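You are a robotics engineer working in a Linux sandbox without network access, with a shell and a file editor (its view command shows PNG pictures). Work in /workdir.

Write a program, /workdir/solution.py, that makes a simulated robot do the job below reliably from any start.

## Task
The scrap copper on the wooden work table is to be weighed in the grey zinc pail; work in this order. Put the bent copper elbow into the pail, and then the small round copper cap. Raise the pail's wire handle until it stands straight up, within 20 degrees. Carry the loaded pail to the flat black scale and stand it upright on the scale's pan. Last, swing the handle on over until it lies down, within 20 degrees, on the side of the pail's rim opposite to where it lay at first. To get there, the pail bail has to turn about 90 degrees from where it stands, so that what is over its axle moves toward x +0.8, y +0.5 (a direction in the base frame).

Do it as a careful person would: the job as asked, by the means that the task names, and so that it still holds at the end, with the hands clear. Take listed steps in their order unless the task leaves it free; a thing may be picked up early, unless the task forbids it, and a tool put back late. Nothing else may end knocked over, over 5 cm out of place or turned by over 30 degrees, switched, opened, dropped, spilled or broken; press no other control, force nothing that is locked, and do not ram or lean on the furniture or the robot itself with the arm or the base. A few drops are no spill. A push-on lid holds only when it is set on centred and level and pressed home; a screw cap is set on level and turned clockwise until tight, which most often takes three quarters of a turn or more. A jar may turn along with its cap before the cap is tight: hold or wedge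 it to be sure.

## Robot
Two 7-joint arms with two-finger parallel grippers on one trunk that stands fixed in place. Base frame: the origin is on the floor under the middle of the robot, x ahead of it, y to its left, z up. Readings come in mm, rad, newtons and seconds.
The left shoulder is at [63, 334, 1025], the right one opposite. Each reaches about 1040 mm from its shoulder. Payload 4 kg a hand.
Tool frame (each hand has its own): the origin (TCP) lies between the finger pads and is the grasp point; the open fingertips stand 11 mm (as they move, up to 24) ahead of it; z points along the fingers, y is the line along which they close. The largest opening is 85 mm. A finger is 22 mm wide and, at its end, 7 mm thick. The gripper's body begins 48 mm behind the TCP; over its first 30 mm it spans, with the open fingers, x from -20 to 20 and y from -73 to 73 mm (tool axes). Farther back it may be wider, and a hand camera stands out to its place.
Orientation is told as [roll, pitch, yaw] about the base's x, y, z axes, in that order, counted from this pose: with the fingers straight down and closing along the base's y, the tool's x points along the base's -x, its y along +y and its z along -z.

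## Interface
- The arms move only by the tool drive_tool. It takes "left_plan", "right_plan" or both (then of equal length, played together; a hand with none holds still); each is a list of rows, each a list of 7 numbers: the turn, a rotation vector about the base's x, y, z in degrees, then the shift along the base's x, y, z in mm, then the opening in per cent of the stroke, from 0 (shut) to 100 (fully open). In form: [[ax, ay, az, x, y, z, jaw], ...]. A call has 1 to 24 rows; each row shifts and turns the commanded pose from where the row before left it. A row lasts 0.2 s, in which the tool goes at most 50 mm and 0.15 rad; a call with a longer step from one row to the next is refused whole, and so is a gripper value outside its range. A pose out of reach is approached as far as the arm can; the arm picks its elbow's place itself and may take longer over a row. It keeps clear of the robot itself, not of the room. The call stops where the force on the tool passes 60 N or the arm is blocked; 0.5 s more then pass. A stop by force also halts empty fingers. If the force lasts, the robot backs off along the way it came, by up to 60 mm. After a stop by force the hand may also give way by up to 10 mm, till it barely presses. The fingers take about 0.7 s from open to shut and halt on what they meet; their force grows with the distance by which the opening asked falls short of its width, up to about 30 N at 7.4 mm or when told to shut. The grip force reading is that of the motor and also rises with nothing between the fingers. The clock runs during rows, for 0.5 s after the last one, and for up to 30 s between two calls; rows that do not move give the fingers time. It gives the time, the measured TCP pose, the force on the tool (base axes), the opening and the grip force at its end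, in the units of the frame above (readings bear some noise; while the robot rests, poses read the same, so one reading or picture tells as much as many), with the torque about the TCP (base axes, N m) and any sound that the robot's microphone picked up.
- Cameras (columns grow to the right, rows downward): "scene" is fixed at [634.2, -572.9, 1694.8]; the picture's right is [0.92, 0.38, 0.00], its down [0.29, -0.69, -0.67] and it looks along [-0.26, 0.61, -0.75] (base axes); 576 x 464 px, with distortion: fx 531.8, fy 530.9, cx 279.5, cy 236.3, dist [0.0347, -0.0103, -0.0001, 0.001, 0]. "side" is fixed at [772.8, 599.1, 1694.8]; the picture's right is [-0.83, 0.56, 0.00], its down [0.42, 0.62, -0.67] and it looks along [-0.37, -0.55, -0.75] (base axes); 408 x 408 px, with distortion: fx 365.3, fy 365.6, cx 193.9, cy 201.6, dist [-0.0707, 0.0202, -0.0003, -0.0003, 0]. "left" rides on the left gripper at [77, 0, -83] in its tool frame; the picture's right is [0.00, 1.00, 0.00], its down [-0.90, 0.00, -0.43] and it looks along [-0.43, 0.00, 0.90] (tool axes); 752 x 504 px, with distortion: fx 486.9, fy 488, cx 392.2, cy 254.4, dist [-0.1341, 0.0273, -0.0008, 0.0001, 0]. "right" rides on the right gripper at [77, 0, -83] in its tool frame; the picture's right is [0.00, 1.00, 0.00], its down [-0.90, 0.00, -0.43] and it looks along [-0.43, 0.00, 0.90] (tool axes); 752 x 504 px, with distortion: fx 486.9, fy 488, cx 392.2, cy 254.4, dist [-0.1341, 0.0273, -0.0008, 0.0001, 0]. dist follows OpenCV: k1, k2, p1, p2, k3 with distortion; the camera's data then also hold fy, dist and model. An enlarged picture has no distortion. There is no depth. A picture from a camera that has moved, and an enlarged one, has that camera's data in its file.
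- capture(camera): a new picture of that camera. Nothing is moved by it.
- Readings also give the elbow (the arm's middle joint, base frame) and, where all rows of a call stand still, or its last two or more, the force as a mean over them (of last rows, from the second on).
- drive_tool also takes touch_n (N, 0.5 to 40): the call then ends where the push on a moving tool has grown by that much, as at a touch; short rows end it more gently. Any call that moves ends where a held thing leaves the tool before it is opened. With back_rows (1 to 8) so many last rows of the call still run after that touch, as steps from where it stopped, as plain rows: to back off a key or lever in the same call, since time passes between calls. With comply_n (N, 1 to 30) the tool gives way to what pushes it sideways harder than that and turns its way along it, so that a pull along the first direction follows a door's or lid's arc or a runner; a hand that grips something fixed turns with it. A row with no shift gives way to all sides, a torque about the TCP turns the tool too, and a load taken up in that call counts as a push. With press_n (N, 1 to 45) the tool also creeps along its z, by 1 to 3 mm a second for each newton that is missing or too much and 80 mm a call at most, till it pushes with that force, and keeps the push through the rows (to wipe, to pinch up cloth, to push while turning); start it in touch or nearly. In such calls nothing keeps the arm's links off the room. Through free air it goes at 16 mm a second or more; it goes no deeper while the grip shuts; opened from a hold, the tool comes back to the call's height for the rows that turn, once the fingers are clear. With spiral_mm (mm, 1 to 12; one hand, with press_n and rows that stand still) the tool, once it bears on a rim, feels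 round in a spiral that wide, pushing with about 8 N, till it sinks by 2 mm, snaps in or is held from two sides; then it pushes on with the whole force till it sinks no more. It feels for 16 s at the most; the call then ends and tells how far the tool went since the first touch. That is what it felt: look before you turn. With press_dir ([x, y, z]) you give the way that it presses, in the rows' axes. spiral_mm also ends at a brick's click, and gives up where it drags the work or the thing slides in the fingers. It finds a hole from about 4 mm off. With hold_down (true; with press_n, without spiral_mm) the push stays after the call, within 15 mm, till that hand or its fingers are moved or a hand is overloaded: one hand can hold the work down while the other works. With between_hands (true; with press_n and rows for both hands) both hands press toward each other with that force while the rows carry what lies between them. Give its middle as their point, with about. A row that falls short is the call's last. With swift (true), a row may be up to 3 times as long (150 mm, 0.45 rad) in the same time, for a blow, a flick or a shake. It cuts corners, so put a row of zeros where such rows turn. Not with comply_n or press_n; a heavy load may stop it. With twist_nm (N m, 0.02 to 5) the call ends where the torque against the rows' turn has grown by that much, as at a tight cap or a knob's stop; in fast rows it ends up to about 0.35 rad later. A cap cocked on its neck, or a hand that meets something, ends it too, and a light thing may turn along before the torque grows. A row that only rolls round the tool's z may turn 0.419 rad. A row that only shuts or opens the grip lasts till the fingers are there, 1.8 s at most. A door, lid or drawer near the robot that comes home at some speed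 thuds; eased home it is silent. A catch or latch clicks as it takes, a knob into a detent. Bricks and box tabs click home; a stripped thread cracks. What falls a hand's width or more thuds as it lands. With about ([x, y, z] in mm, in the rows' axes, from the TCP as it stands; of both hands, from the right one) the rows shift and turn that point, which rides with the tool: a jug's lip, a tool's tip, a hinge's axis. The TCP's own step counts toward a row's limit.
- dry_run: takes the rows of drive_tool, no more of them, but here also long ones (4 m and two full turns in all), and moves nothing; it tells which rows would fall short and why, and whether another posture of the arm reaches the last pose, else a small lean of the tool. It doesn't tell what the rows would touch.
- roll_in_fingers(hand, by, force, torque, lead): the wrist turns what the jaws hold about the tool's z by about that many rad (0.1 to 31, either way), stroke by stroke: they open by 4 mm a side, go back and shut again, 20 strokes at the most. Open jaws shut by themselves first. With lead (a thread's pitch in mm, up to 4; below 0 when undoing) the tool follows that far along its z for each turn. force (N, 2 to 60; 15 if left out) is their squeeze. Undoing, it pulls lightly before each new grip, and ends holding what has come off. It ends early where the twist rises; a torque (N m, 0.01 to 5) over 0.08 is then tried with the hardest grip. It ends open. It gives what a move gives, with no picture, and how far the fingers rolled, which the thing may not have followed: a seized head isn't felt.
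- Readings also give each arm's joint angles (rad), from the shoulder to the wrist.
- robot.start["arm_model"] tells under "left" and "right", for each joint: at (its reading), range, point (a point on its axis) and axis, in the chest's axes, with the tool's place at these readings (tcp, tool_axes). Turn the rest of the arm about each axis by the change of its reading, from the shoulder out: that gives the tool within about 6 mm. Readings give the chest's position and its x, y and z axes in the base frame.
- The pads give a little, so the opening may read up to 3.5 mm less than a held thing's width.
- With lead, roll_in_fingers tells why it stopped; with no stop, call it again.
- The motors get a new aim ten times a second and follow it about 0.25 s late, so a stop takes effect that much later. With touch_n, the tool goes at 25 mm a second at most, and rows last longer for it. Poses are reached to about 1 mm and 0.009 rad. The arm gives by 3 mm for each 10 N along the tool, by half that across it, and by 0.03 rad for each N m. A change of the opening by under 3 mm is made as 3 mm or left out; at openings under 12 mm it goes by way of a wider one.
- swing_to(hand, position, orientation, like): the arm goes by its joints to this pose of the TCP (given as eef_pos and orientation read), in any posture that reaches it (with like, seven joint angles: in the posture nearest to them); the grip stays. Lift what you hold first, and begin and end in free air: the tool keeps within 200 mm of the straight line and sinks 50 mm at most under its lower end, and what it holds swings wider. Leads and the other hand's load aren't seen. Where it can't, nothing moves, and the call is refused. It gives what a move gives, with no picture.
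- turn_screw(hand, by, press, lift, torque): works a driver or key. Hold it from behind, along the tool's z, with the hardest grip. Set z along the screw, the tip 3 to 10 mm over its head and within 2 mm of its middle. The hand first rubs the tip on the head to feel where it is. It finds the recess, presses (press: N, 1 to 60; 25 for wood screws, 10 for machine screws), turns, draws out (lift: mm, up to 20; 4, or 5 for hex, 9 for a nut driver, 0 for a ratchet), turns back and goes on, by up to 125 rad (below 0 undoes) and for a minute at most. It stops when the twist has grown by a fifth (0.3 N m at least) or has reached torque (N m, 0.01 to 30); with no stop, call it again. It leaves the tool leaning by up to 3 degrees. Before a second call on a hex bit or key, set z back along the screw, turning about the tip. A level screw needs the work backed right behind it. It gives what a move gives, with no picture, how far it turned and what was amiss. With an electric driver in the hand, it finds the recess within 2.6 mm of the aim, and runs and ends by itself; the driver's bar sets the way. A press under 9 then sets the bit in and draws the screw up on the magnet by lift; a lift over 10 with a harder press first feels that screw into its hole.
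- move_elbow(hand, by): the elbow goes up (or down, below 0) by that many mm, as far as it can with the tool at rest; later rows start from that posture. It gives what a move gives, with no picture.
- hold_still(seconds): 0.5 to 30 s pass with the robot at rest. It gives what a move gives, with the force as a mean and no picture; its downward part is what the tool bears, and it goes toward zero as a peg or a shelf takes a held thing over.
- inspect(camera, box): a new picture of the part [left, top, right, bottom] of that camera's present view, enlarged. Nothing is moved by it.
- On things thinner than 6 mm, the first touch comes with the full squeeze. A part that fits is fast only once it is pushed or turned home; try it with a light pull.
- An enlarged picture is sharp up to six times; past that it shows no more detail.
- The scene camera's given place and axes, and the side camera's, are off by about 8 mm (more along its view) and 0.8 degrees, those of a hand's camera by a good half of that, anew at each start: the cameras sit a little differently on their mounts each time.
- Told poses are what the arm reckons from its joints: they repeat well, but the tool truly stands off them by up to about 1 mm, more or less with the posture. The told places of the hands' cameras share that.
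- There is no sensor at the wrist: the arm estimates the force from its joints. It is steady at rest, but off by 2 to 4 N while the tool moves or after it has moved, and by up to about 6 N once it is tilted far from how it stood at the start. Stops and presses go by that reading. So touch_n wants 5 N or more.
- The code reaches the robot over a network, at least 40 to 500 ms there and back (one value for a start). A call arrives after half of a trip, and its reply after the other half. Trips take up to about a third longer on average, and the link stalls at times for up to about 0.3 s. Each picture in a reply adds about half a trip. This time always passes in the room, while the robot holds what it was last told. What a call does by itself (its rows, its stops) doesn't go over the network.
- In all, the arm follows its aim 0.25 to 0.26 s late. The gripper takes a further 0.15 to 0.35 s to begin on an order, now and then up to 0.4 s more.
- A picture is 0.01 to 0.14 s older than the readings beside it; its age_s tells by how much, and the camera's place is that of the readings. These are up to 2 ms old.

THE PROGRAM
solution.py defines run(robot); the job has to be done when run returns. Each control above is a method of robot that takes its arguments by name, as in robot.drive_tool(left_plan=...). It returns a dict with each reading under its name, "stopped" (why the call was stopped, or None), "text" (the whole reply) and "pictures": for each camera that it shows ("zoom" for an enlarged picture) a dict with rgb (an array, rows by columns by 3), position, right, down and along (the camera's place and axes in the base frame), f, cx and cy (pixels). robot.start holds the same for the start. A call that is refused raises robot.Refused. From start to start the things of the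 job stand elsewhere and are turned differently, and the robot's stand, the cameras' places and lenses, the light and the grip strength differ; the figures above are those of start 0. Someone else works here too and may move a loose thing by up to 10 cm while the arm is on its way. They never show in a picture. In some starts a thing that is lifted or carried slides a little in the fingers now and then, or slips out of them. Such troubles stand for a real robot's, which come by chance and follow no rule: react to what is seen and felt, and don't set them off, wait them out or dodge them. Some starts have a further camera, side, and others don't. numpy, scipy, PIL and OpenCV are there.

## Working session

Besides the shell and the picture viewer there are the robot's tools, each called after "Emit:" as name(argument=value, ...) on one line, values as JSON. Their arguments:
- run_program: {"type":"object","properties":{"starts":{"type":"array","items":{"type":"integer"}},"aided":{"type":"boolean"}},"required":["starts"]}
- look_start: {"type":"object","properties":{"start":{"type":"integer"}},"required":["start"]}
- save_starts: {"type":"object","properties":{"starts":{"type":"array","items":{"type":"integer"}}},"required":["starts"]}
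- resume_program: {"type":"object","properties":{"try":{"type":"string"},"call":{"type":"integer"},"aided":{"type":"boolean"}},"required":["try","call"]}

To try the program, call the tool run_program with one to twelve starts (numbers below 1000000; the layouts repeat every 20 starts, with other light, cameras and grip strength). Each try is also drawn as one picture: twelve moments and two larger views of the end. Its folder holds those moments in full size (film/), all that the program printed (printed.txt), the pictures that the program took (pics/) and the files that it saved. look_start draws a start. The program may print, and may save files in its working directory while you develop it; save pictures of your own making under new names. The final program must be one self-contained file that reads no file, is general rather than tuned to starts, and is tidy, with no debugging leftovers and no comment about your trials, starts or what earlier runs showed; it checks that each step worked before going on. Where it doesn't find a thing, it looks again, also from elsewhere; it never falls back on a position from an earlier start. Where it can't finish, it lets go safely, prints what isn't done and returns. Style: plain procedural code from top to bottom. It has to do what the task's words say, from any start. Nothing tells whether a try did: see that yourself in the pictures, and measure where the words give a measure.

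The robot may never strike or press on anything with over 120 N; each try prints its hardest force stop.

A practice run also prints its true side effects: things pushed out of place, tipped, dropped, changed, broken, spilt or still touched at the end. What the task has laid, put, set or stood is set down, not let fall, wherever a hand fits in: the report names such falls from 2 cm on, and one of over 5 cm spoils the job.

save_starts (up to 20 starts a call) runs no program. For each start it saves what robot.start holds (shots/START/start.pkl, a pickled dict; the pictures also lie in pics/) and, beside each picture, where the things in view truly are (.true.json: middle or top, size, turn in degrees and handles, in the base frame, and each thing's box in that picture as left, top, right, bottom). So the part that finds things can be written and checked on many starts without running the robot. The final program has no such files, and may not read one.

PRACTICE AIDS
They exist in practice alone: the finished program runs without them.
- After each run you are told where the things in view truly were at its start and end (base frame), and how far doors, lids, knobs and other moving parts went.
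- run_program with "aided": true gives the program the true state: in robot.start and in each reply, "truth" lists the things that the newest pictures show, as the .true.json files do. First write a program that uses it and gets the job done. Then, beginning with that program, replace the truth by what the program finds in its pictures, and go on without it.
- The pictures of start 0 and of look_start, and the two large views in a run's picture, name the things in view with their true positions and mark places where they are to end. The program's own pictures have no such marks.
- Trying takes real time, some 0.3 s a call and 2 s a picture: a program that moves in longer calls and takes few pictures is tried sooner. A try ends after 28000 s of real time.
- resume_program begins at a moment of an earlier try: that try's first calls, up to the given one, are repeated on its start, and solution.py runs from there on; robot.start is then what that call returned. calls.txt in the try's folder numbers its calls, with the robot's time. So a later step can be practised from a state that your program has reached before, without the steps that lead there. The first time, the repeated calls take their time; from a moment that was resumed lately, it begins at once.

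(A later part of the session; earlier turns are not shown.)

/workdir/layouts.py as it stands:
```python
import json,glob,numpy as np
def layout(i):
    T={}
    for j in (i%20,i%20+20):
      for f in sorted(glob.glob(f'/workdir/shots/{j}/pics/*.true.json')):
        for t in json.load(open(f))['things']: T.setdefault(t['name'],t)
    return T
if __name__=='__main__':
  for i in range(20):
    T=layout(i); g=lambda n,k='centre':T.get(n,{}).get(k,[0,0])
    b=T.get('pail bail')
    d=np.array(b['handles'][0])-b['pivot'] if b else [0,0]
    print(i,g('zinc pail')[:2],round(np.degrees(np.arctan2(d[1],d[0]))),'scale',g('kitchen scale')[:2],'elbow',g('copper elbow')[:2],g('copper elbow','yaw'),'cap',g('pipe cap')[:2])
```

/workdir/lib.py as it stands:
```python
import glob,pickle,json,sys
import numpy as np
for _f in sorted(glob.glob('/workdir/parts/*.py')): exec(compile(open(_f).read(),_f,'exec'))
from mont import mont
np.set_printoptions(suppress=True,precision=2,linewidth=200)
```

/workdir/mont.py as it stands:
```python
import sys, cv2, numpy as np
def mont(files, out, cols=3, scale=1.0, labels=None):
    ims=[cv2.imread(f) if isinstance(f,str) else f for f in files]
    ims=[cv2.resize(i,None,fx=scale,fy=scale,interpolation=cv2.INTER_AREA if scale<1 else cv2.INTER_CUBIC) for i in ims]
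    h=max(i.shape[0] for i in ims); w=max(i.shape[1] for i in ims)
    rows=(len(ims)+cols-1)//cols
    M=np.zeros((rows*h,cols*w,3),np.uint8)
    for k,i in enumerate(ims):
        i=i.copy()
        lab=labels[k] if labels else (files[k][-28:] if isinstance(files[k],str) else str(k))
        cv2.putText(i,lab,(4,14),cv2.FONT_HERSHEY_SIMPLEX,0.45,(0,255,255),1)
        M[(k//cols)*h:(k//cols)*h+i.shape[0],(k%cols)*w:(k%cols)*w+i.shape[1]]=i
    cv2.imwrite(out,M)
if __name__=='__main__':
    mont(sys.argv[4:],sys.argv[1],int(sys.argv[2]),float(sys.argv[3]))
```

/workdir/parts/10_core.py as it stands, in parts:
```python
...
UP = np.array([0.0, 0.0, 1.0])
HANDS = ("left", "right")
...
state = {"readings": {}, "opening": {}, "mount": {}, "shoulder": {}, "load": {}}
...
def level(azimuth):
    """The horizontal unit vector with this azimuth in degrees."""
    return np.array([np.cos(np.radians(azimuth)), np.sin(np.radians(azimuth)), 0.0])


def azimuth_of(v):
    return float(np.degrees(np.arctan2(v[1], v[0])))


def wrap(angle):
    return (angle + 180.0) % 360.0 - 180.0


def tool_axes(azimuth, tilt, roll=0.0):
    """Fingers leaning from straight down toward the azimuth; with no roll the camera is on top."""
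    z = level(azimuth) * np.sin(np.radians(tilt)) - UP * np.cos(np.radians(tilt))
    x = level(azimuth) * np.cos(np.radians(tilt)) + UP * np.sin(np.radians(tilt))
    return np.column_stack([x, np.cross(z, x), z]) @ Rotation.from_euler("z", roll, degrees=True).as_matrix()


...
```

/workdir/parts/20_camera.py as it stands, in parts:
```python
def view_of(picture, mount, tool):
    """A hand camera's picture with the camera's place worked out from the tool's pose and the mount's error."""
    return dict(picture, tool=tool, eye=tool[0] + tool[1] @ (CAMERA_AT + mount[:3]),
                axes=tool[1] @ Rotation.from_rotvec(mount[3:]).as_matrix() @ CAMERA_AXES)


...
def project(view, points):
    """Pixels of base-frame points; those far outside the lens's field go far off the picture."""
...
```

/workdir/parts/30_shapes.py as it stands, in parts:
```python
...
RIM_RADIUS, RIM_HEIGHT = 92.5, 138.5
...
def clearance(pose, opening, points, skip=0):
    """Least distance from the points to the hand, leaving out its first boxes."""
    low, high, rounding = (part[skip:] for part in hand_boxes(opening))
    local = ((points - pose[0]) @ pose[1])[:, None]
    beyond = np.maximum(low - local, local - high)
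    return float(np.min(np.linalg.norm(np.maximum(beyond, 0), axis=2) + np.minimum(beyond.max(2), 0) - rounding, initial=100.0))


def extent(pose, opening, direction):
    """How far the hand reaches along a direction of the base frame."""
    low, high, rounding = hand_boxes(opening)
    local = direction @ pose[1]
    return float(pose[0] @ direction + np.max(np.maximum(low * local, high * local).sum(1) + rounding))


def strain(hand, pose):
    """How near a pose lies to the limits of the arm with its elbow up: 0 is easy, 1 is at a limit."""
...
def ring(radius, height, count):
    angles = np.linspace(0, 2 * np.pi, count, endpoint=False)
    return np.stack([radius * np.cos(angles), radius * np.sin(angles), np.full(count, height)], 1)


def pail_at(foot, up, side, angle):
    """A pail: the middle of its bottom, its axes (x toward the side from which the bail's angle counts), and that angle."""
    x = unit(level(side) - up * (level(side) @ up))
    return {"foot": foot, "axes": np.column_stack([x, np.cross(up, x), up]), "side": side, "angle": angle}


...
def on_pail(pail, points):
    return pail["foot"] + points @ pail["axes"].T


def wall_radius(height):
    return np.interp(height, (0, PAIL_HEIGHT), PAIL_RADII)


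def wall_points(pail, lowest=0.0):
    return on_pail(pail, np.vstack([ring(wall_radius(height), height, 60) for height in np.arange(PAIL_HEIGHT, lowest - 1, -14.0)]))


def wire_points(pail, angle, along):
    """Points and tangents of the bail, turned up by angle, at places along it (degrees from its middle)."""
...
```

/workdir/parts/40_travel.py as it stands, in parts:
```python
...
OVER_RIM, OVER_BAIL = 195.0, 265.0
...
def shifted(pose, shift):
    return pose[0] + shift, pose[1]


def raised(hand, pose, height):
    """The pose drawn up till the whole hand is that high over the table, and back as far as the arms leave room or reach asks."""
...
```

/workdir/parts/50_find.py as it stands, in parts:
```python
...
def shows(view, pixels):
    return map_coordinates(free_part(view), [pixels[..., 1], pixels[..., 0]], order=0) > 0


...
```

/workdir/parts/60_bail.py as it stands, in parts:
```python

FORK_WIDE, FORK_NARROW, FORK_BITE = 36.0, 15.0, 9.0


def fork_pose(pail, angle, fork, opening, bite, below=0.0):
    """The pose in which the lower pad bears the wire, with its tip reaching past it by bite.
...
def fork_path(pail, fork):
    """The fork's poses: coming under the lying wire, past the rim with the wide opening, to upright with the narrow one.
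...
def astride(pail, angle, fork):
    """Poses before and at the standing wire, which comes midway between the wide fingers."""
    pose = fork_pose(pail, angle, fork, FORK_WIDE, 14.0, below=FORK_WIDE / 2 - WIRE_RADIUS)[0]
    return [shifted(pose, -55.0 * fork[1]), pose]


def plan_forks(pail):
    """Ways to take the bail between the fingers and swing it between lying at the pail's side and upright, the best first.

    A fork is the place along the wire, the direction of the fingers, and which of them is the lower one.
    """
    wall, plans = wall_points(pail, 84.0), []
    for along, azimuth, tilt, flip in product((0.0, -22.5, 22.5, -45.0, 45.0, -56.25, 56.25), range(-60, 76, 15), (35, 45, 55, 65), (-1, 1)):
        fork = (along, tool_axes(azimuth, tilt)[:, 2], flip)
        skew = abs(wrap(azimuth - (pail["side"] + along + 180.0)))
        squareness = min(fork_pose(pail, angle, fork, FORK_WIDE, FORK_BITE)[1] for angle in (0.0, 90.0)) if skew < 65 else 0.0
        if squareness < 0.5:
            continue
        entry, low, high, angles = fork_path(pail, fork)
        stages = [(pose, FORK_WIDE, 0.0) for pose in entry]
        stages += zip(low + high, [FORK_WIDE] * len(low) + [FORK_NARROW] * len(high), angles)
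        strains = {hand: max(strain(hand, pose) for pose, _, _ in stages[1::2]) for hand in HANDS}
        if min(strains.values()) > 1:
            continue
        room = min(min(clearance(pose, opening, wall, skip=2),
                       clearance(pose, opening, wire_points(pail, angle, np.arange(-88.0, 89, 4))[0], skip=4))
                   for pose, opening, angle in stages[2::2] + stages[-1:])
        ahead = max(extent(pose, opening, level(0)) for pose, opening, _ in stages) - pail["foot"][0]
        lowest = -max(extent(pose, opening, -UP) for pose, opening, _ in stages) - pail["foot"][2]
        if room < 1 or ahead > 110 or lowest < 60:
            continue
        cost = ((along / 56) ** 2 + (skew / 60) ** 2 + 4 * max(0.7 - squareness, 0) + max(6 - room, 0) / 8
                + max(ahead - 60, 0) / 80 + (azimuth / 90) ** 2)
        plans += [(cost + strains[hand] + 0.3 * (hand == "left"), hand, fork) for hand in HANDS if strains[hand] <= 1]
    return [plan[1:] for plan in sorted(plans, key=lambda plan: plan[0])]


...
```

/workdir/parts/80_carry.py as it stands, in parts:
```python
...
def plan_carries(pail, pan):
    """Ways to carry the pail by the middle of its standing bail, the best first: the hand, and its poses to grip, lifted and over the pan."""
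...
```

View /workdir/view/log.png

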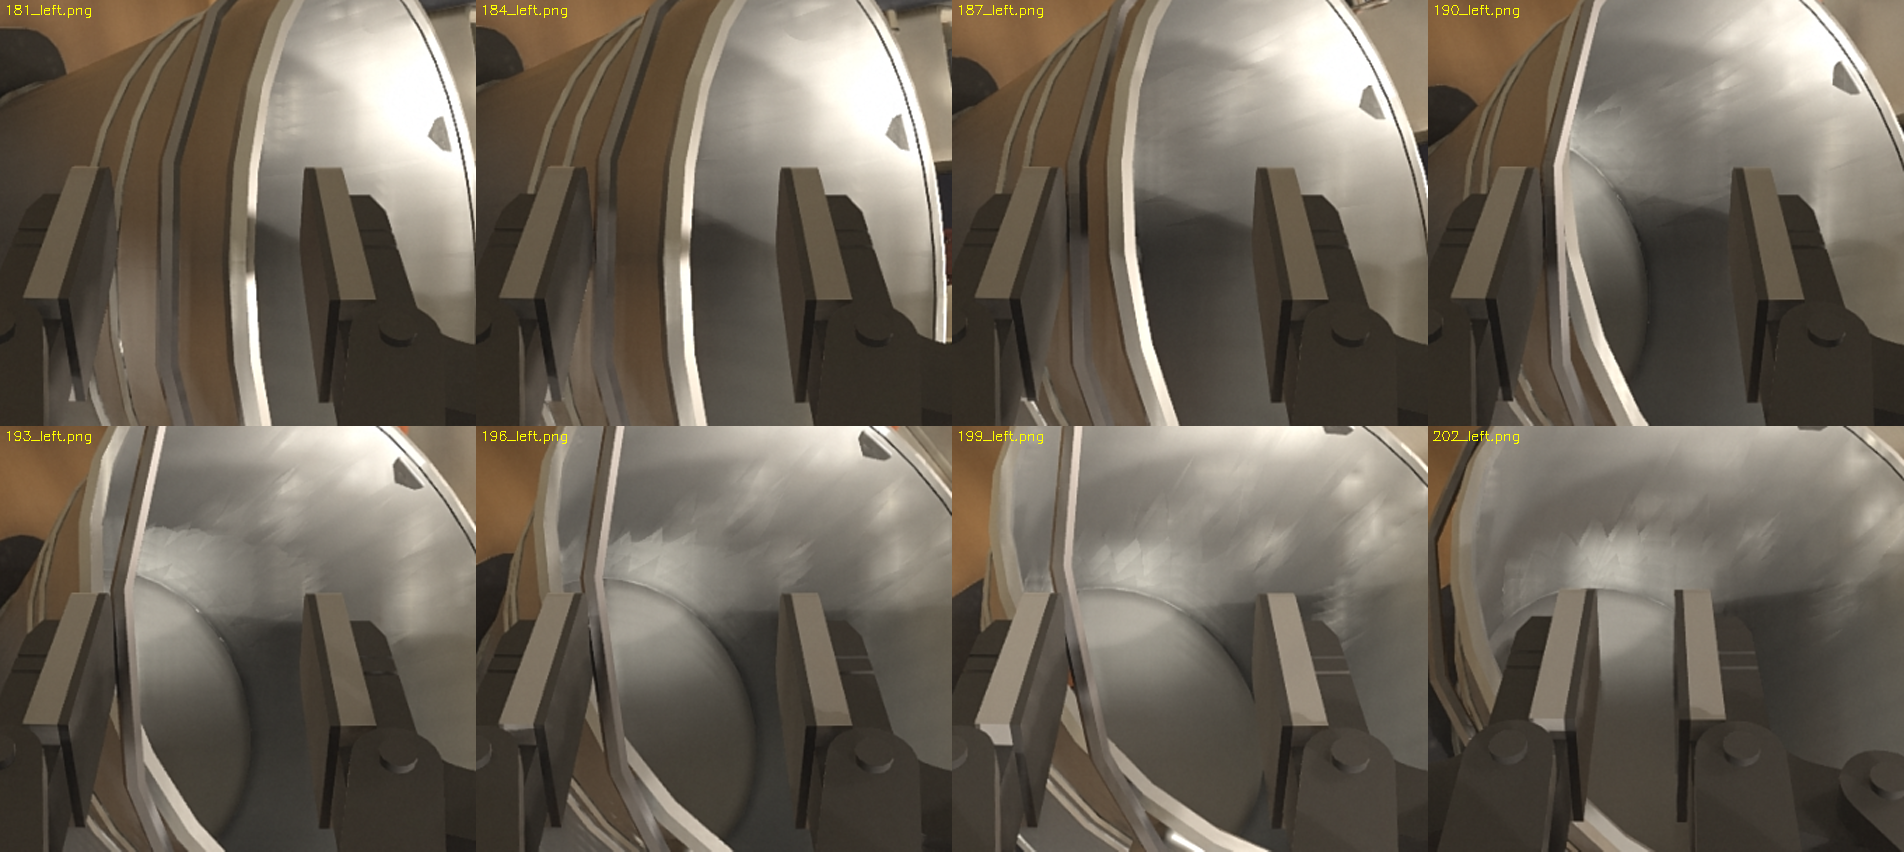

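```bash
cd /workdir && cat > fk2.py <<'EOF'
from lib import *
pail0=lambda s: pail_at(np.array([630.,-200,860]),UP,s,0.)
cases=[(20,56.25,-45,65,1,6.3),(-4,-56.25,60,65,-1,5.8),(10,56.25,-60,65,1,2.2),(-12,-56.25,60,65,-1,2.2),(18,56.25,-60,65,1,5),(22,56.25,-60,55,1,1),(-12,-56.25,75,65,1,0),(42,45,-60,55,1,1),(23,45,-60,65,1,0),(70,22.5,-45,55,1,0),(178,0,-15,45,1,0),(86,22.5,-45,65,1,0)]
for side,along,az,tilt,flip,mv in cases:
    p=pail0(side); fork=(along,tool_axes(az,tilt)[:,2],flip)
    past=np.degrees(np.arcsin(27/(97*np.cos(np.radians(along)))))
    rim=on_pail(p,ring(90.5,138.5,720)); wall=on_pail(p,np.vstack([ring(wall_radius(h),h,720) for h in (140,135,130,125,120,115)]))
    out=[];o2=[];sq=[];wr=[]
    for a in np.arange(0,past+21,5.):
        pose,s,d=fork_pose(p,a,fork,FORK_WIDE,np.interp(a,(past,past+20),(9,15)))
        out.append(clearance(pose,36,rim)-2); o2.append(clearance(pose,36,wall)); sq.append(s)
        wr.append(clearance(pose,36,wire_points(p,a,np.arange(-90,90.1,1))[0],skip=2))
    print(side,along,az,tilt,'moved',mv,'\n  rim ',np.round(out,1),'\n  wall',np.round(o2,1),'\n  sq  ',np.round(sq,2))
EOF
python fk2.py
```

```text
20 56.25 -45 65 moved 6.3 
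  rim  [12.6  8.8  5.   1.6 -1.3 -1.2  2.1  4.3  7.  10.2 13.4] 
  wall [ 5.2  5.1  4.9  4.   2.8  1.2  4.   5.9  8.  10.5 13.4] 
  sq   [0.74 0.73 0.73 0.73 0.73 0.73 0.74 0.75 0.76 0.77 0.79]
-4 -56.25 60 65 moved 5.8 
  rim  [12.5  8.7  5.   1.6 -1.2 -1.1  2.2  4.4  7.1 10.2 13.4] 
  wall [ 5.3  5.2  5.   4.1  2.9  1.4  4.1  6.   8.1 10.6 13.4] 
  sq   [0.73 0.72 0.72 0.72 0.72 0.72 0.73 0.74 0.75 0.76 0.78]
10 56.25 -60 65 moved 2.2 
  rim  [12.9  8.9  4.8  1.2 -1.9 -1.6  1.6  3.8  6.9 10.3 13.6] 
  wall [ 4.6  4.5  4.2  3.6  2.3  0.7  3.7  5.4  7.5 10.3 13.5] 
  sq   [0.79 0.78 0.78 0.78 0.78 0.78 0.79 0.8  0.81 0.82 0.84]
-12 -56.25 60 65 moved 2.2 
  rim  [13.   8.9  4.8  1.  -2.1 -1.7  1.3  3.7  6.9 10.3 13.8] 
  wall [ 4.4  4.3  4.   3.5  2.1  0.6  3.5  5.1  7.4 10.3 13.5] 
  sq   [0.8  0.79 0.79 0.79 0.8  0.8  0.81 0.82 0.83 0.84 0.85]
18 56.25 -60 65 moved 5 
  rim  [13.2  8.9  4.6  0.6 -2.5 -2.1  0.6  3.6  7.2 10.8 14.4] 
  wall [ 4.   3.7  3.4  3.   1.9  0.4  3.   4.5  7.2 10.5 14. ] 
  sq   [0.83 0.83 0.83 0.84 0.84 0.85 0.86 0.87 0.88 0.89 0.9 ]
22 56.25 -60 55 moved 1 
  rim  [12.5  8.8  4.8  0.9 -2.1 -1.7  1.2  2.9  5.4  8.  10.5] 
  wall [ 5.4  5.   4.6  3.7  2.2  0.6  3.4  4.4  5.7  7.8 10.1] 
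  sq   [0.73 0.74 0.75 0.77 0.78 0.8  0.82 0.83 0.85 0.87 0.89]
-12 -56.25 75 65 moved 0 
  rim  [13.3  8.9  4.3 -0.  -3.2 -2.4  0.2  4.   7.9 11.1 13.7] 
  wall [ 3.5  3.   2.6  2.2  1.2  0.   2.2  4.1  7.6 10.9 14. ] 
  sq   [0.86 0.87 0.88 0.88 0.89 0.9  0.91 0.92 0.93 0.94 0.95]
42 45 -60 55 moved 1 
  rim  [14.   9.1  3.9 -0.9 -0.5  2.1  5.9 10.4 14.9] 
  wall [ 6.7  5.8  4.6  3.3  2.1  4.5  6.6 10.3 14.5] 
  sq   [0.77 0.79 0.82 0.84 0.86 0.88 0.9  0.92 0.94]
23 45 -60 65 moved 0 
  rim  [14.1  9.1  4.1 -0.4 -0.3  2.7  6.4 10.9 15.5] 
  wall [ 6.3  5.6  4.6  3.4  2.2  5.1  7.4 11.1 15.4] 
  sq   [0.8  0.81 0.81 0.83 0.84 0.85 0.86 0.88 0.89]
70 22.5 -45 55 moved 0 
  rim  [13.7  7.8  1.6 -0.7  3.1  9.2 16.  21.9] 
  wall [ 7.2  6.1  4.   2.   5.3  9.6 15.8 22.3] 
  sq   [0.73 0.77 0.81 0.84 0.88 0.91 0.93 0.95]
178 0 -15 45 moved 0 
  rim  [13.6  7.4  0.8  0.4  5.  12.3 18.6 25.3] 
  wall [ 7.7  6.5  3.7  3.1  6.2 12.3 19.2 25.3] 
  sq   [0.7  0.76 0.81 0.86 0.9  0.94 0.96 0.98]
86 22.5 -45 65 moved 0 
  rim  [14.3  7.2 -0.2 -2.3  3.8  8.7 14.7 21.6] 
  wall [ 5.   4.1  1.7  1.   3.9 10.2 15.2 21.5] 
  sq   [0.89 0.92 0.94 0.96 0.98 0.99 1.   1.  ]
```

```bash
cd /workdir && cat > fk3.py <<'EOF'
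from lib import *
state['shoulder']={'left':np.array([63,334,1025.]),'right':np.array([63,-334,1025.])}
def cands(pail):
    wall=wall_points(pail,84.); out=[]
    for along,az,tilt,flip in product((0.,-22.5,22.5,-33.75,33.75,-45.,45.,-56.25,56.25),(-60,-45,45,60,68,75,82),(55,65,72,80),(-1,1)):
        fork=(along,tool_axes(az,tilt)[:,2],flip); skew=abs(wrap(az-(pail['side']+along+180)))
        if skew>85: continue
        sq=[fork_pose(pail,a,fork,36,9)[1] for a in (0,30,50,70,90)]
        if min(sq)<0.5: continue
        entry,low,high,angles=fork_path(pail,fork)
        stages=[(p,36,0.) for p in entry]+list(zip(low+high,[36]*6+[15]*5,angles))
        st={h:max(strain(h,p) for p,_,_ in stages[1::2]) for h in HANDS}; h=min(st,key=st.get)
        if st[h]>1: continue
        room=min(min(clearance(p,o,wall,skip=2),clearance(p,o,wire_points(pail,a,np.arange(-88.,89,4))[0],skip=4)) for p,o,a in stages[2::2]+stages[-1:])
        ahead=max(extent(p,o,level(0)) for p,o,_ in stages)-pail['foot'][0]
        lowest=-max(extent(p,o,-UP) for p,o,_ in stages)-pail['foot'][2]
        if room<1 or ahead>125 or lowest<40: continue
        out.append((min(sq[1:4]),f"{h} along {along} az {az} tilt {tilt} flip {flip} skew {skew:.0f} sq {np.round(sq,2)} strain {st[h]:.2f} room {room:.1f} ahead {ahead:.0f} low {lowest:.0f}"))
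    return [s for _,s in sorted(out,reverse=True)]
for foot,side in (([636,-243,860],-4),([631,-257,860],20),([698,-140,860],9),([638,20,878],-3),([751,-158,860],0),([529,-255,860],5)):
    print(foot,side); c=cands(pail_at(np.array(foot,float),UP,side,0.)); print('\n'.join('  '+s for s in c[:7]),len(c))
EOF
python fk3.py
```

```text
[636, -243, 860] -4
  right along -56.25 az 82 tilt 80 flip 1 skew 38 sq [0.98 0.98 0.98 0.99 1.  ] strain 0.72 room 7.7 ahead 105 low 80
  right along -45.0 az 82 tilt 80 flip 1 skew 49 sq [0.97 0.97 0.98 0.99 1.  ] strain 0.70 room 8.7 ahead 123 low 80
  right along -56.25 az 75 tilt 80 flip 1 skew 45 sq [0.97 0.95 0.95 0.96 0.98] strain 0.46 room 8.1 ahead 91 low 80
  right along -56.25 az 82 tilt 72 flip 1 skew 38 sq [0.92 0.94 0.96 0.98 1.  ] strain 0.60 room 9.1 ahead 105 low 91
  right along -45.0 az 75 tilt 80 flip 1 skew 56 sq [0.95 0.93 0.94 0.95 0.97] strain 0.43 room 9.4 ahead 109 low 80
  right along -45.0 az 82 tilt 72 flip 1 skew 49 sq [0.9  0.93 0.96 0.98 1.  ] strain 0.62 room 10.4 ahead 122 low 91
  right along -56.25 az 75 tilt 72 flip 1 skew 45 sq [0.91 0.91 0.93 0.96 0.98] strain 0.48 room 9.5 ahead 91 low 91 64
[631, -257, 860] 20
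  right along 56.25 az -60 tilt 80 flip -1 skew 44 sq [0.97 0.96 0.96 0.97 0.98] strain 0.52 room 8.1 ahead 46 low 80
  left along 56.25 az -60 tilt 80 flip 1 skew 44 sq [0.97 0.96 0.96 0.97 0.98] strain 0.00 room 8.1 ahead 60 low 80
  right along 45.0 az -60 tilt 80 flip -1 skew 55 sq [0.96 0.94 0.95 0.96 0.98] strain 0.49 room 9.3 ahead 68 low 80
  left along 45.0 az -60 tilt 80 flip 1 skew 55 sq [0.96 0.94 0.95 0.96 0.98] strain 0.00 room 9.3 ahead 80 low 80
  right along 56.25 az -60 tilt 72 flip -1 skew 44 sq [0.91 0.91 0.93 0.96 0.99] strain 0.42 room 9.4 ahead 47 low 91
  left along 56.25 az -60 tilt 72 flip 1 skew 44 sq [0.91 0.91 0.93 0.96 0.99] strain 0.00 room 9.4 ahead 63 low 91
  right along 33.75 az -60 tilt 80 flip -1 skew 66 sq [0.92 0.9  0.92 0.94 0.97] strain 0.44 room 7.8 ahead 87 low 81 48
[698, -140, 860] 9
  right along -56.25 az 82 tilt 80 flip 1 skew 51 sq [0.96 0.92 0.92 0.93 0.95] strain 0.82 room 8.6 ahead 125 low 80
  left along 56.25 az -60 tilt 80 flip 1 skew 55 sq [0.96 0.89 0.88 0.9  0.93] strain 0.00 room 9.1 ahead 79 low 80
  right along -56.25 az 82 tilt 72 flip 1 skew 51 sq [0.89 0.87 0.89 0.92 0.96] strain 0.81 room 10.0 ahead 123 low 92
  left along 45.0 az -60 tilt 80 flip 1 skew 66 sq [0.92 0.83 0.84 0.87 0.91] strain 0.00 room 10.9 ahead 97 low 81
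  left along 56.25 az -60 tilt 72 flip 1 skew 55 sq [0.87 0.83 0.85 0.89 0.94] strain 0.00 room 10.5 ahead 81 low 92
  right along -56.25 az 82 tilt 65 flip 1 skew 51 sq [0.8  0.82 0.86 0.91 0.96] strain 0.82 room 11.1 ahead 122 low 103
  right along -56.25 az 75 tilt 72 flip 1 skew 58 sq [0.85 0.8  0.82 0.87 0.92] strain 0.96 room 10.8 ahead 109 low 93 37
[638, 20, 878] -3
  right along -56.25 az 68 tilt 80 flip -1 skew 53 sq [0.96 0.91 0.9  0.91 0.94] strain 0.00 room 8.8 ahead 111 low 80
  right along -56.25 az 68 tilt 72 flip -1 skew 53 sq [0.88 0.85 0.87 0.91 0.95] strain 0.00 room 10.2 ahead 111 low 92
  right along -56.25 az 60 tilt 80 flip -1 skew 61 sq [0.94 0.83 0.82 0.84 0.88] strain 0.00 room 9.9 ahead 89 low 80
  right along -56.25 az 68 tilt 65 flip -1 skew 53 sq [0.79 0.8  0.85 0.9  0.95] strain 0.00 room 11.3 ahead 111 low 104
  right along -45.0 az 68 tilt 72 flip -1 skew 64 sq [0.8  0.8  0.84 0.89 0.94] strain 0.00 room 12.2 ahead 123 low 95
  right along -56.25 az 60 tilt 72 flip -1 skew 61 sq [0.83 0.77 0.79 0.84 0.9 ] strain 0.00 room 11.2 ahead 88 low 93
  right along -45.0 az 68 tilt 65 flip -1 skew 64 sq [0.68 0.75 0.82 0.89 0.95] strain 0.00 room 13.1 ahead 120 low 107 23
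[751, -158, 860] 0
  right along -56.25 az 75 tilt 80 flip 1 skew 49 sq [0.97 0.93 0.93 0.94 0.96] strain 0.97 room 8.4 ahead 97 low 80
  right along -45.0 az 75 tilt 80 flip 1 skew 60 sq [0.94 0.9  0.9  0.92 0.95] strain 1.00 room 9.9 ahead 114 low 80
  right along -56.25 az 68 tilt 80 flip -1 skew 56 sq [0.95 0.88 0.87 0.89 0.92] strain 0.50 room 9.2 ahead 115 low 80
  right along -45.0 az 75 tilt 72 flip 1 skew 60 sq [0.84 0.84 0.88 0.92 0.96] strain 1.00 room 11.6 ahead 112 low 93
  right along -56.25 az 75 tilt 65 flip 1 skew 49 sq [0.82 0.83 0.88 0.93 0.97] strain 0.98 room 10.9 ahead 97 low 103
  right along -56.25 az 68 tilt 72 flip -1 skew 56 sq [0.87 0.82 0.84 0.88 0.93] strain 0.52 room 10.6 ahead 114 low 92
  right along -56.25 az 60 tilt 80 flip -1 skew 64 sq [0.93 0.8  0.78 0.8  0.85] strain 0.06 room 10.4 ahead 93 low 80 29
[529, -255, 860] 5
  right along -56.25 az 82 tilt 80 flip 1 skew 47 sq [0.97 0.94 0.94 0.95 0.97] strain 0.66 room 8.3 ahead 119 low 80
  right along -56.25 az 82 tilt 72 flip 1 skew 47 sq [0.9  0.9  0.92 0.95 0.98] strain 0.50 room 9.7 ahead 118 low 91
  right along -56.25 az 75 tilt 80 flip 1 skew 54 sq [0.96 0.9  0.89 0.9  0.93] strain 0.44 room 8.9 ahead 105 low 80
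  right along -56.25 az 82 tilt 65 flip 1 skew 47 sq [0.83 0.85 0.89 0.94 0.98] strain 0.37 room 10.8 ahead 117 low 102
  right along -45.0 az 75 tilt 80 flip 1 skew 65 sq [0.92 0.85 0.85 0.88 0.92] strain 0.44 room 10.7 ahead 120 low 81
  right along -56.25 az 75 tilt 72 flip 1 skew 54 sq [0.88 0.84 0.86 0.9  0.94] strain 0.27 room 10.3 ahead 104 low 92
  right along 56.25 az -60 tilt 80 flip -1 skew 59 sq [0.95 0.85 0.84 0.86 0.9 ] strain 0.55 room 9.6 ahead 74 low 80 53
```

```bash
cd /workdir && python - <<'EOF'
import pickle,glob
from layouts import layout
T=layout(0)
L=pickle.load(open('runs/025_start46/log.pkl','rb')); K=L[-1]['K']
for n,t in K.items(): print(n,{k:v for k,v in t.items() if k in('centre','top','size','yaw')})
EOF
ls runs/022_start20/film; python - <<'EOF'
import cv2,glob
from mont import mont
fs=sorted(glob.glob('/workdir/runs/022_start20/film/*'))
print(cv2.imread(fs[0]).shape)
EOF
```

```text
copper elbow {'centre': [648.0, 62.0, 891.0], 'size': [34.0, 34.0, 19.0], 'yaw': -35.0}
zinc pail {'centre': [640.0, 16.0, 948.0], 'size': [180.0, 175.0, 140.0], 'yaw': -67.0}
pipe cap {'centre': [678.0, 36.0, 889.0], 'size': [22.0, 22.0, 15.0], 'yaw': -51.0}
pail bail {'centre': [584.0, -7.0, 1004.0]}
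kitchen scale pan {'top': [638.0, 20.0, 878.0], 'size': [146.0, 140.0], 'yaw': -90.0}
kitchen scale tare button {'centre': [534.0, -35.0, 879.0]}
thread tape {'centre': [510.0, 330.0, 867.0], 'size': [41.0, 41.0, 14.0], 'yaw': 6.0}
kitchen scale {'centre': [620.0, 20.0, 869.0], 'size': [170.0, 220.0, 18.0], 'yaw': -90.0}
spin dryer lid {'centre': [780.0, 420.0, 1207.0]}
main water valve {'centre': [826.0, -400.0, 1160.0]}
filter flush valve {'centre': [826.0, -204.0, 1210.0]}
spin button {'centre': [631.0, 380.0, 948.0]}
spin dryer {'centre': [777.0, 381.0, 1030.0], 'size': [357.0, 287.0, 340.0], 'yaw': -90.0}
drip jug {'centre': [712.0, 207.0, 915.0], 'size': [137.0, 90.0, 110.0], 'yaw': -160.0}
water tester {'centre': [923.0, -10.0, 868.0], 'size': [150.0, 28.0, 16.0], 'yaw': 180.0}
sample beaker {'centre': [920.0, 140.0, 898.0], 'size': [60.0, 57.0, 75.0], 'yaw': 180.0}
spin dryer cord {'centre': [939.0, 241.0, 890.0]}
tester switch {'centre': [989.0, -10.0, 880.0]}
spin dryer plug {'centre': [996.0, 220.0, 995.0], 'size': [32.0, 36.0, 43.0], 'yaw': -90.0}
00_0s.png
01_15s.png
02_38s.png
03_54s.png
04_66s.png
05_89s.png
06_104s.png
07_125s.png
08_143s.png
09_160s.png
10_191s.png
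11_211s.png
(400, 640, 3)
```

View /workdir/runs/022_start20/film.png

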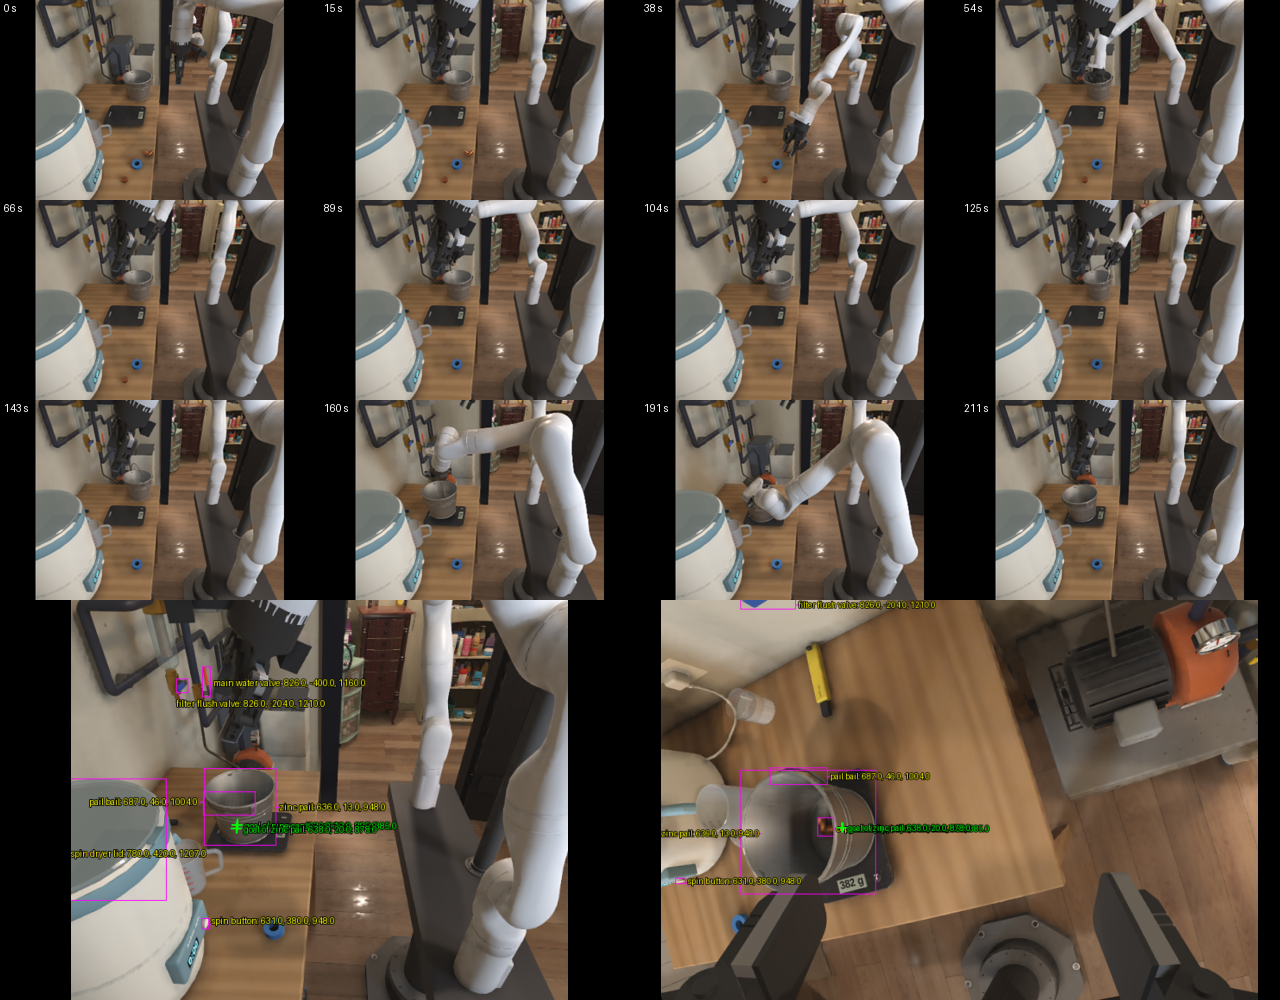

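```bash
cd /workdir && python - <<'EOF'
def sub(f,a,b):
    s=open(f).read(); assert s.count(a)==1,(f,a,s.count(a)); open(f,'w').write(s.replace(a,b))
sub('parts/60_bail.py','''    A fork is the place along the wire, the direction of the fingers, and which of them is the lower one.
    """
    wall, plans = wall_points(pail, 84.0), []
    for along, azimuth, tilt, flip in product((0.0, -22.5, 22.5, -45.0, 45.0, -56.25, 56.25), range(-60, 76, 15), (35, 45, 55, 65), (-1, 1)):
        fork = (along, tool_axes(azimuth, tilt)[:, 2], flip)
        skew = abs(wrap(azimuth - (pail["side"] + along + 180.0)))
        squareness = min(fork_pose(pail, angle, fork, FORK_WIDE, FORK_BITE)[1] for angle in (0.0, 90.0)) if skew < 65 else 0.0
        if squareness < 0.5:
            continue
        entry, low, high, angles = fork_path(pail, fork)
''','''    A fork is the place along the wire, the direction of the fingers, and which of them is the lower one.
    Halfway up the wire has to slide on the pad, and it wedges there unless the pad bears squarely.
    """
    wall, plans = wall_points(pail, 84.0), []
    for along, azimuth, tilt, flip in product(FORK_PLACES, range(-60, 76, 15), (35, 45, 55, 65, 78), (-1, 1)):
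        fork = (along, tool_axes(azimuth, tilt)[:, 2], flip)
        skew = abs(wrap(azimuth - (pail["side"] + along + 180.0)))
        if skew > 70:
            continue
        lying, halfway, standing = (fork_pose(pail, angle, fork, FORK_WIDE, FORK_BITE)[1] for angle in (0.0, 40.0, 90.0))
        if min(lying, standing) < 0.5:
            continue
        entry, low, high, angles = fork_path(pail, fork)
''')
sub('parts/60_bail.py','''        cost = ((along / 56) ** 2 + (skew / 60) ** 2 + 4 * max(0.7 - squareness, 0) + max(6 - room, 0) / 8
                + max(ahead - 60, 0) / 80 + (azimuth / 90) ** 2)
''','''        cost = ((along / 56) ** 2 + (skew / 60) ** 2 + (azimuth / 90) ** 2 + 0.3 * (tilt > 70)
                + 4 * max(0.7 - min(lying, standing), 0) + 10 * max(0.94 - halfway, 0)
                + max(6 - room, 0) / 8 + max(ahead - 60, 0) / 80)
''')
sub('parts/60_bail.py','FORK_WIDE, FORK_NARROW, FORK_BITE = 36.0, 15.0, 9.0\n','FORK_WIDE, FORK_NARROW, FORK_BITE = 36.0, 15.0, 9.0\nFORK_PLACES = (0.0, -22.5, 22.5, -45.0, 45.0, -56.25, 56.25)\n')
EOF
cat > fk4.py <<'EOF'
from forks import *
from layouts import layout
state['table']=860.
pic=pickle.load(open('shots/0/start.pkl','rb'))['pictures']['left']
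def vis(hand,pose,pail,opening):
    v=dict(view_of(pic,np.zeros(6),raised(hand,pose,OVER_BAIL)),opening=opening)
    return shows(v,project(v,on_pail(pail,ring(RIM_RADIUS,RIM_HEIGHT,120)))).mean()
for i in map(int,sys.argv[1:]):
    T=layout(i); b=T['pail bail']; side=azimuth_of(np.array(b['handles'][0])-b['pivot'])
    sc=T.get('kitchen scale',{'centre':[670,-30,0] if i==8 else [670,20,0]})['centre']; pan=np.array([sc[0]+18,sc[1],878.])
    p=pail_at(np.r_[T['zinc pail']['centre'][:2],860.],UP,side,0.); q=pail_at(pan,UP,wrap(side+180),90.)
    s=f'{i} {round(side)}:'
    for pail,up in ((p,1),(q,0)):
        P=plan_forks(pail); hand,fork=P[0]; pose=fork_path(pail,fork)[0][0] if up else astride(pail,90.,fork)[0]
        s+=f" | {hand[0]} {fork[0]} az {azimuth_of(fork[1]):.0f} tilt {np.degrees(np.arccos(-fork[1][2])):.0f} f{fork[2]} sq40 {fork_pose(pail,40,fork,36,9)[1]:.2f} vis {vis(hand,pose,pail,36):.2f} n{len(P)}"
    hand,(g,_,_)=plan_carries(dict(p,angle=90.),pan)[0]
    print(s,f"| carry vis {vis(hand,shifted(g,-60*g[1][:,2]),p,40):.2f}",flush=True)
EOF
(python fk4.py 0 1 2 3 4 5 6 7 8 9 > /tmp/f1.txt & python fk4.py 10 11 12 13 14 15 16 17 18 19 > /tmp/f2.txt; wait); cat /tmp/f1.txt /tmp/f2.txt
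```

```text
0 -148: | r 0.0 az 45 tilt 45 f-1 sq40 1.00 vis 0.76 n267 | l 45.0 az -60 tilt 65 f1 sq40 0.94 vis 0.82 n28 | carry vis 0.71
1 103: | r 22.5 az -45 tilt 45 f1 sq40 0.99 vis 1.00 n215 | r -22.5 az 60 tilt 55 f-1 sq40 1.00 vis 0.86 n154 | carry vis 0.79
2 97: | r 22.5 az -45 tilt 55 f1 sq40 1.00 vis 1.00 n247 | r -22.5 az 45 tilt 55 f-1 sq40 0.99 vis 0.88 n180 | carry vis 0.78
3 9: | l 56.25 az -60 tilt 78 f1 sq40 0.88 vis 0.72 n15 | r 0.0 az 0 tilt 45 f1 sq40 1.00 vis 0.77 n405 | carry vis 0.69
4 -150: | r 0.0 az 30 tilt 45 f-1 sq40 1.00 vis 1.00 n320 | l 56.25 az -60 tilt 65 f1 sq40 0.94 vis 0.88 n27 | carry vis 0.59
5 -5: | r -56.25 az 75 tilt 78 f1 sq40 0.95 vis 0.57 n17 | r 0.0 az 0 tilt 45 f1 sq40 1.00 vis 0.89 n391 | carry vis 0.80
6 19: | l 56.25 az -60 tilt 78 f1 sq40 0.95 vis 0.78 n30 | r 0.0 az 15 tilt 45 f1 sq40 1.00 vis 0.77 n382 | carry vis 0.77
7 163: | r 0.0 az -15 tilt 45 f1 sq40 1.00 vis 1.00 n332 | r -56.25 az 60 tilt 78 f-1 sq40 0.93 vis 0.80 n13 | carry vis 0.79
8 -92: | r -22.5 az 45 tilt 55 f-1 sq40 1.00 vis 1.00 n87 | l 22.5 az -45 tilt 55 f1 sq40 1.00 vis 0.87 n193 | carry vis 0.70
9 -12: | r -56.25 az 75 tilt 78 f1 sq40 0.98 vis 0.52 n20 | r 0.0 az 0 tilt 45 f1 sq40 1.00 vis 0.88 n379 | carry vis 0.70
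10 87: | r 22.5 az -45 tilt 65 f1 sq40 1.00 vis 0.94 n225 | r -22.5 az 45 tilt 55 f-1 sq40 1.00 vis 0.86 n231 | carry vis 0.72
11 41: | l 45.0 az -60 tilt 65 f1 sq40 0.97 vis 0.92 n47 | r 0.0 az 30 tilt 45 f-1 sq40 1.00 vis 0.88 n338 | carry vis 0.54
12 69: | r 22.5 az -45 tilt 55 f1 sq40 0.97 vis 0.90 n154 | r -22.5 az 30 tilt 55 f-1 sq40 1.00 vis 0.86 n304 | carry vis 0.75
13 178: | r 0.0 az -15 tilt 45 f1 sq40 1.00 vis 0.73 n346 | r -56.25 az 60 tilt 78 f-1 sq40 0.80 vis 0.91 n6 | carry vis 0.75
14 -12: | r -56.25 az 75 tilt 65 f1 sq40 0.93 vis 0.53 n24 | r 0.0 az -15 tilt 45 f1 sq40 1.00 vis 0.78 n373 | carry vis 0.70
15 -152: | r 0.0 az 15 tilt 45 f-1 sq40 1.00 vis 1.00 n326 | l 56.25 az -60 tilt 65 f1 sq40 0.93 vis 0.88 n26 | carry vis 0.57
16 -64: | r -22.5 az 60 tilt 55 f-1 sq40 0.99 vis 1.00 n71 | r 22.5 az -15 tilt 55 f1 sq40 0.99 vis 0.87 n264 | carry vis 0.79
17 153: | r 0.0 az -15 tilt 45 f1 sq40 1.00 vis 0.95 n276 | r -56.25 az 60 tilt 65 f-1 sq40 0.93 vis 0.88 n26 | carry vis 0.71
18 164: | r 0.0 az -15 tilt 45 f1 sq40 1.00 vis 1.00 n341 | r -56.25 az 60 tilt 78 f-1 sq40 0.93 vis 0.81 n12 | carry vis 0.58
19 122: | r 22.5 az -30 tilt 45 f1 sq40 0.99 vis 1.00 n238 | r -22.5 az 60 tilt 65 f-1 sq40 1.00 vis 0.86 n116 | carry vis 0.70
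```

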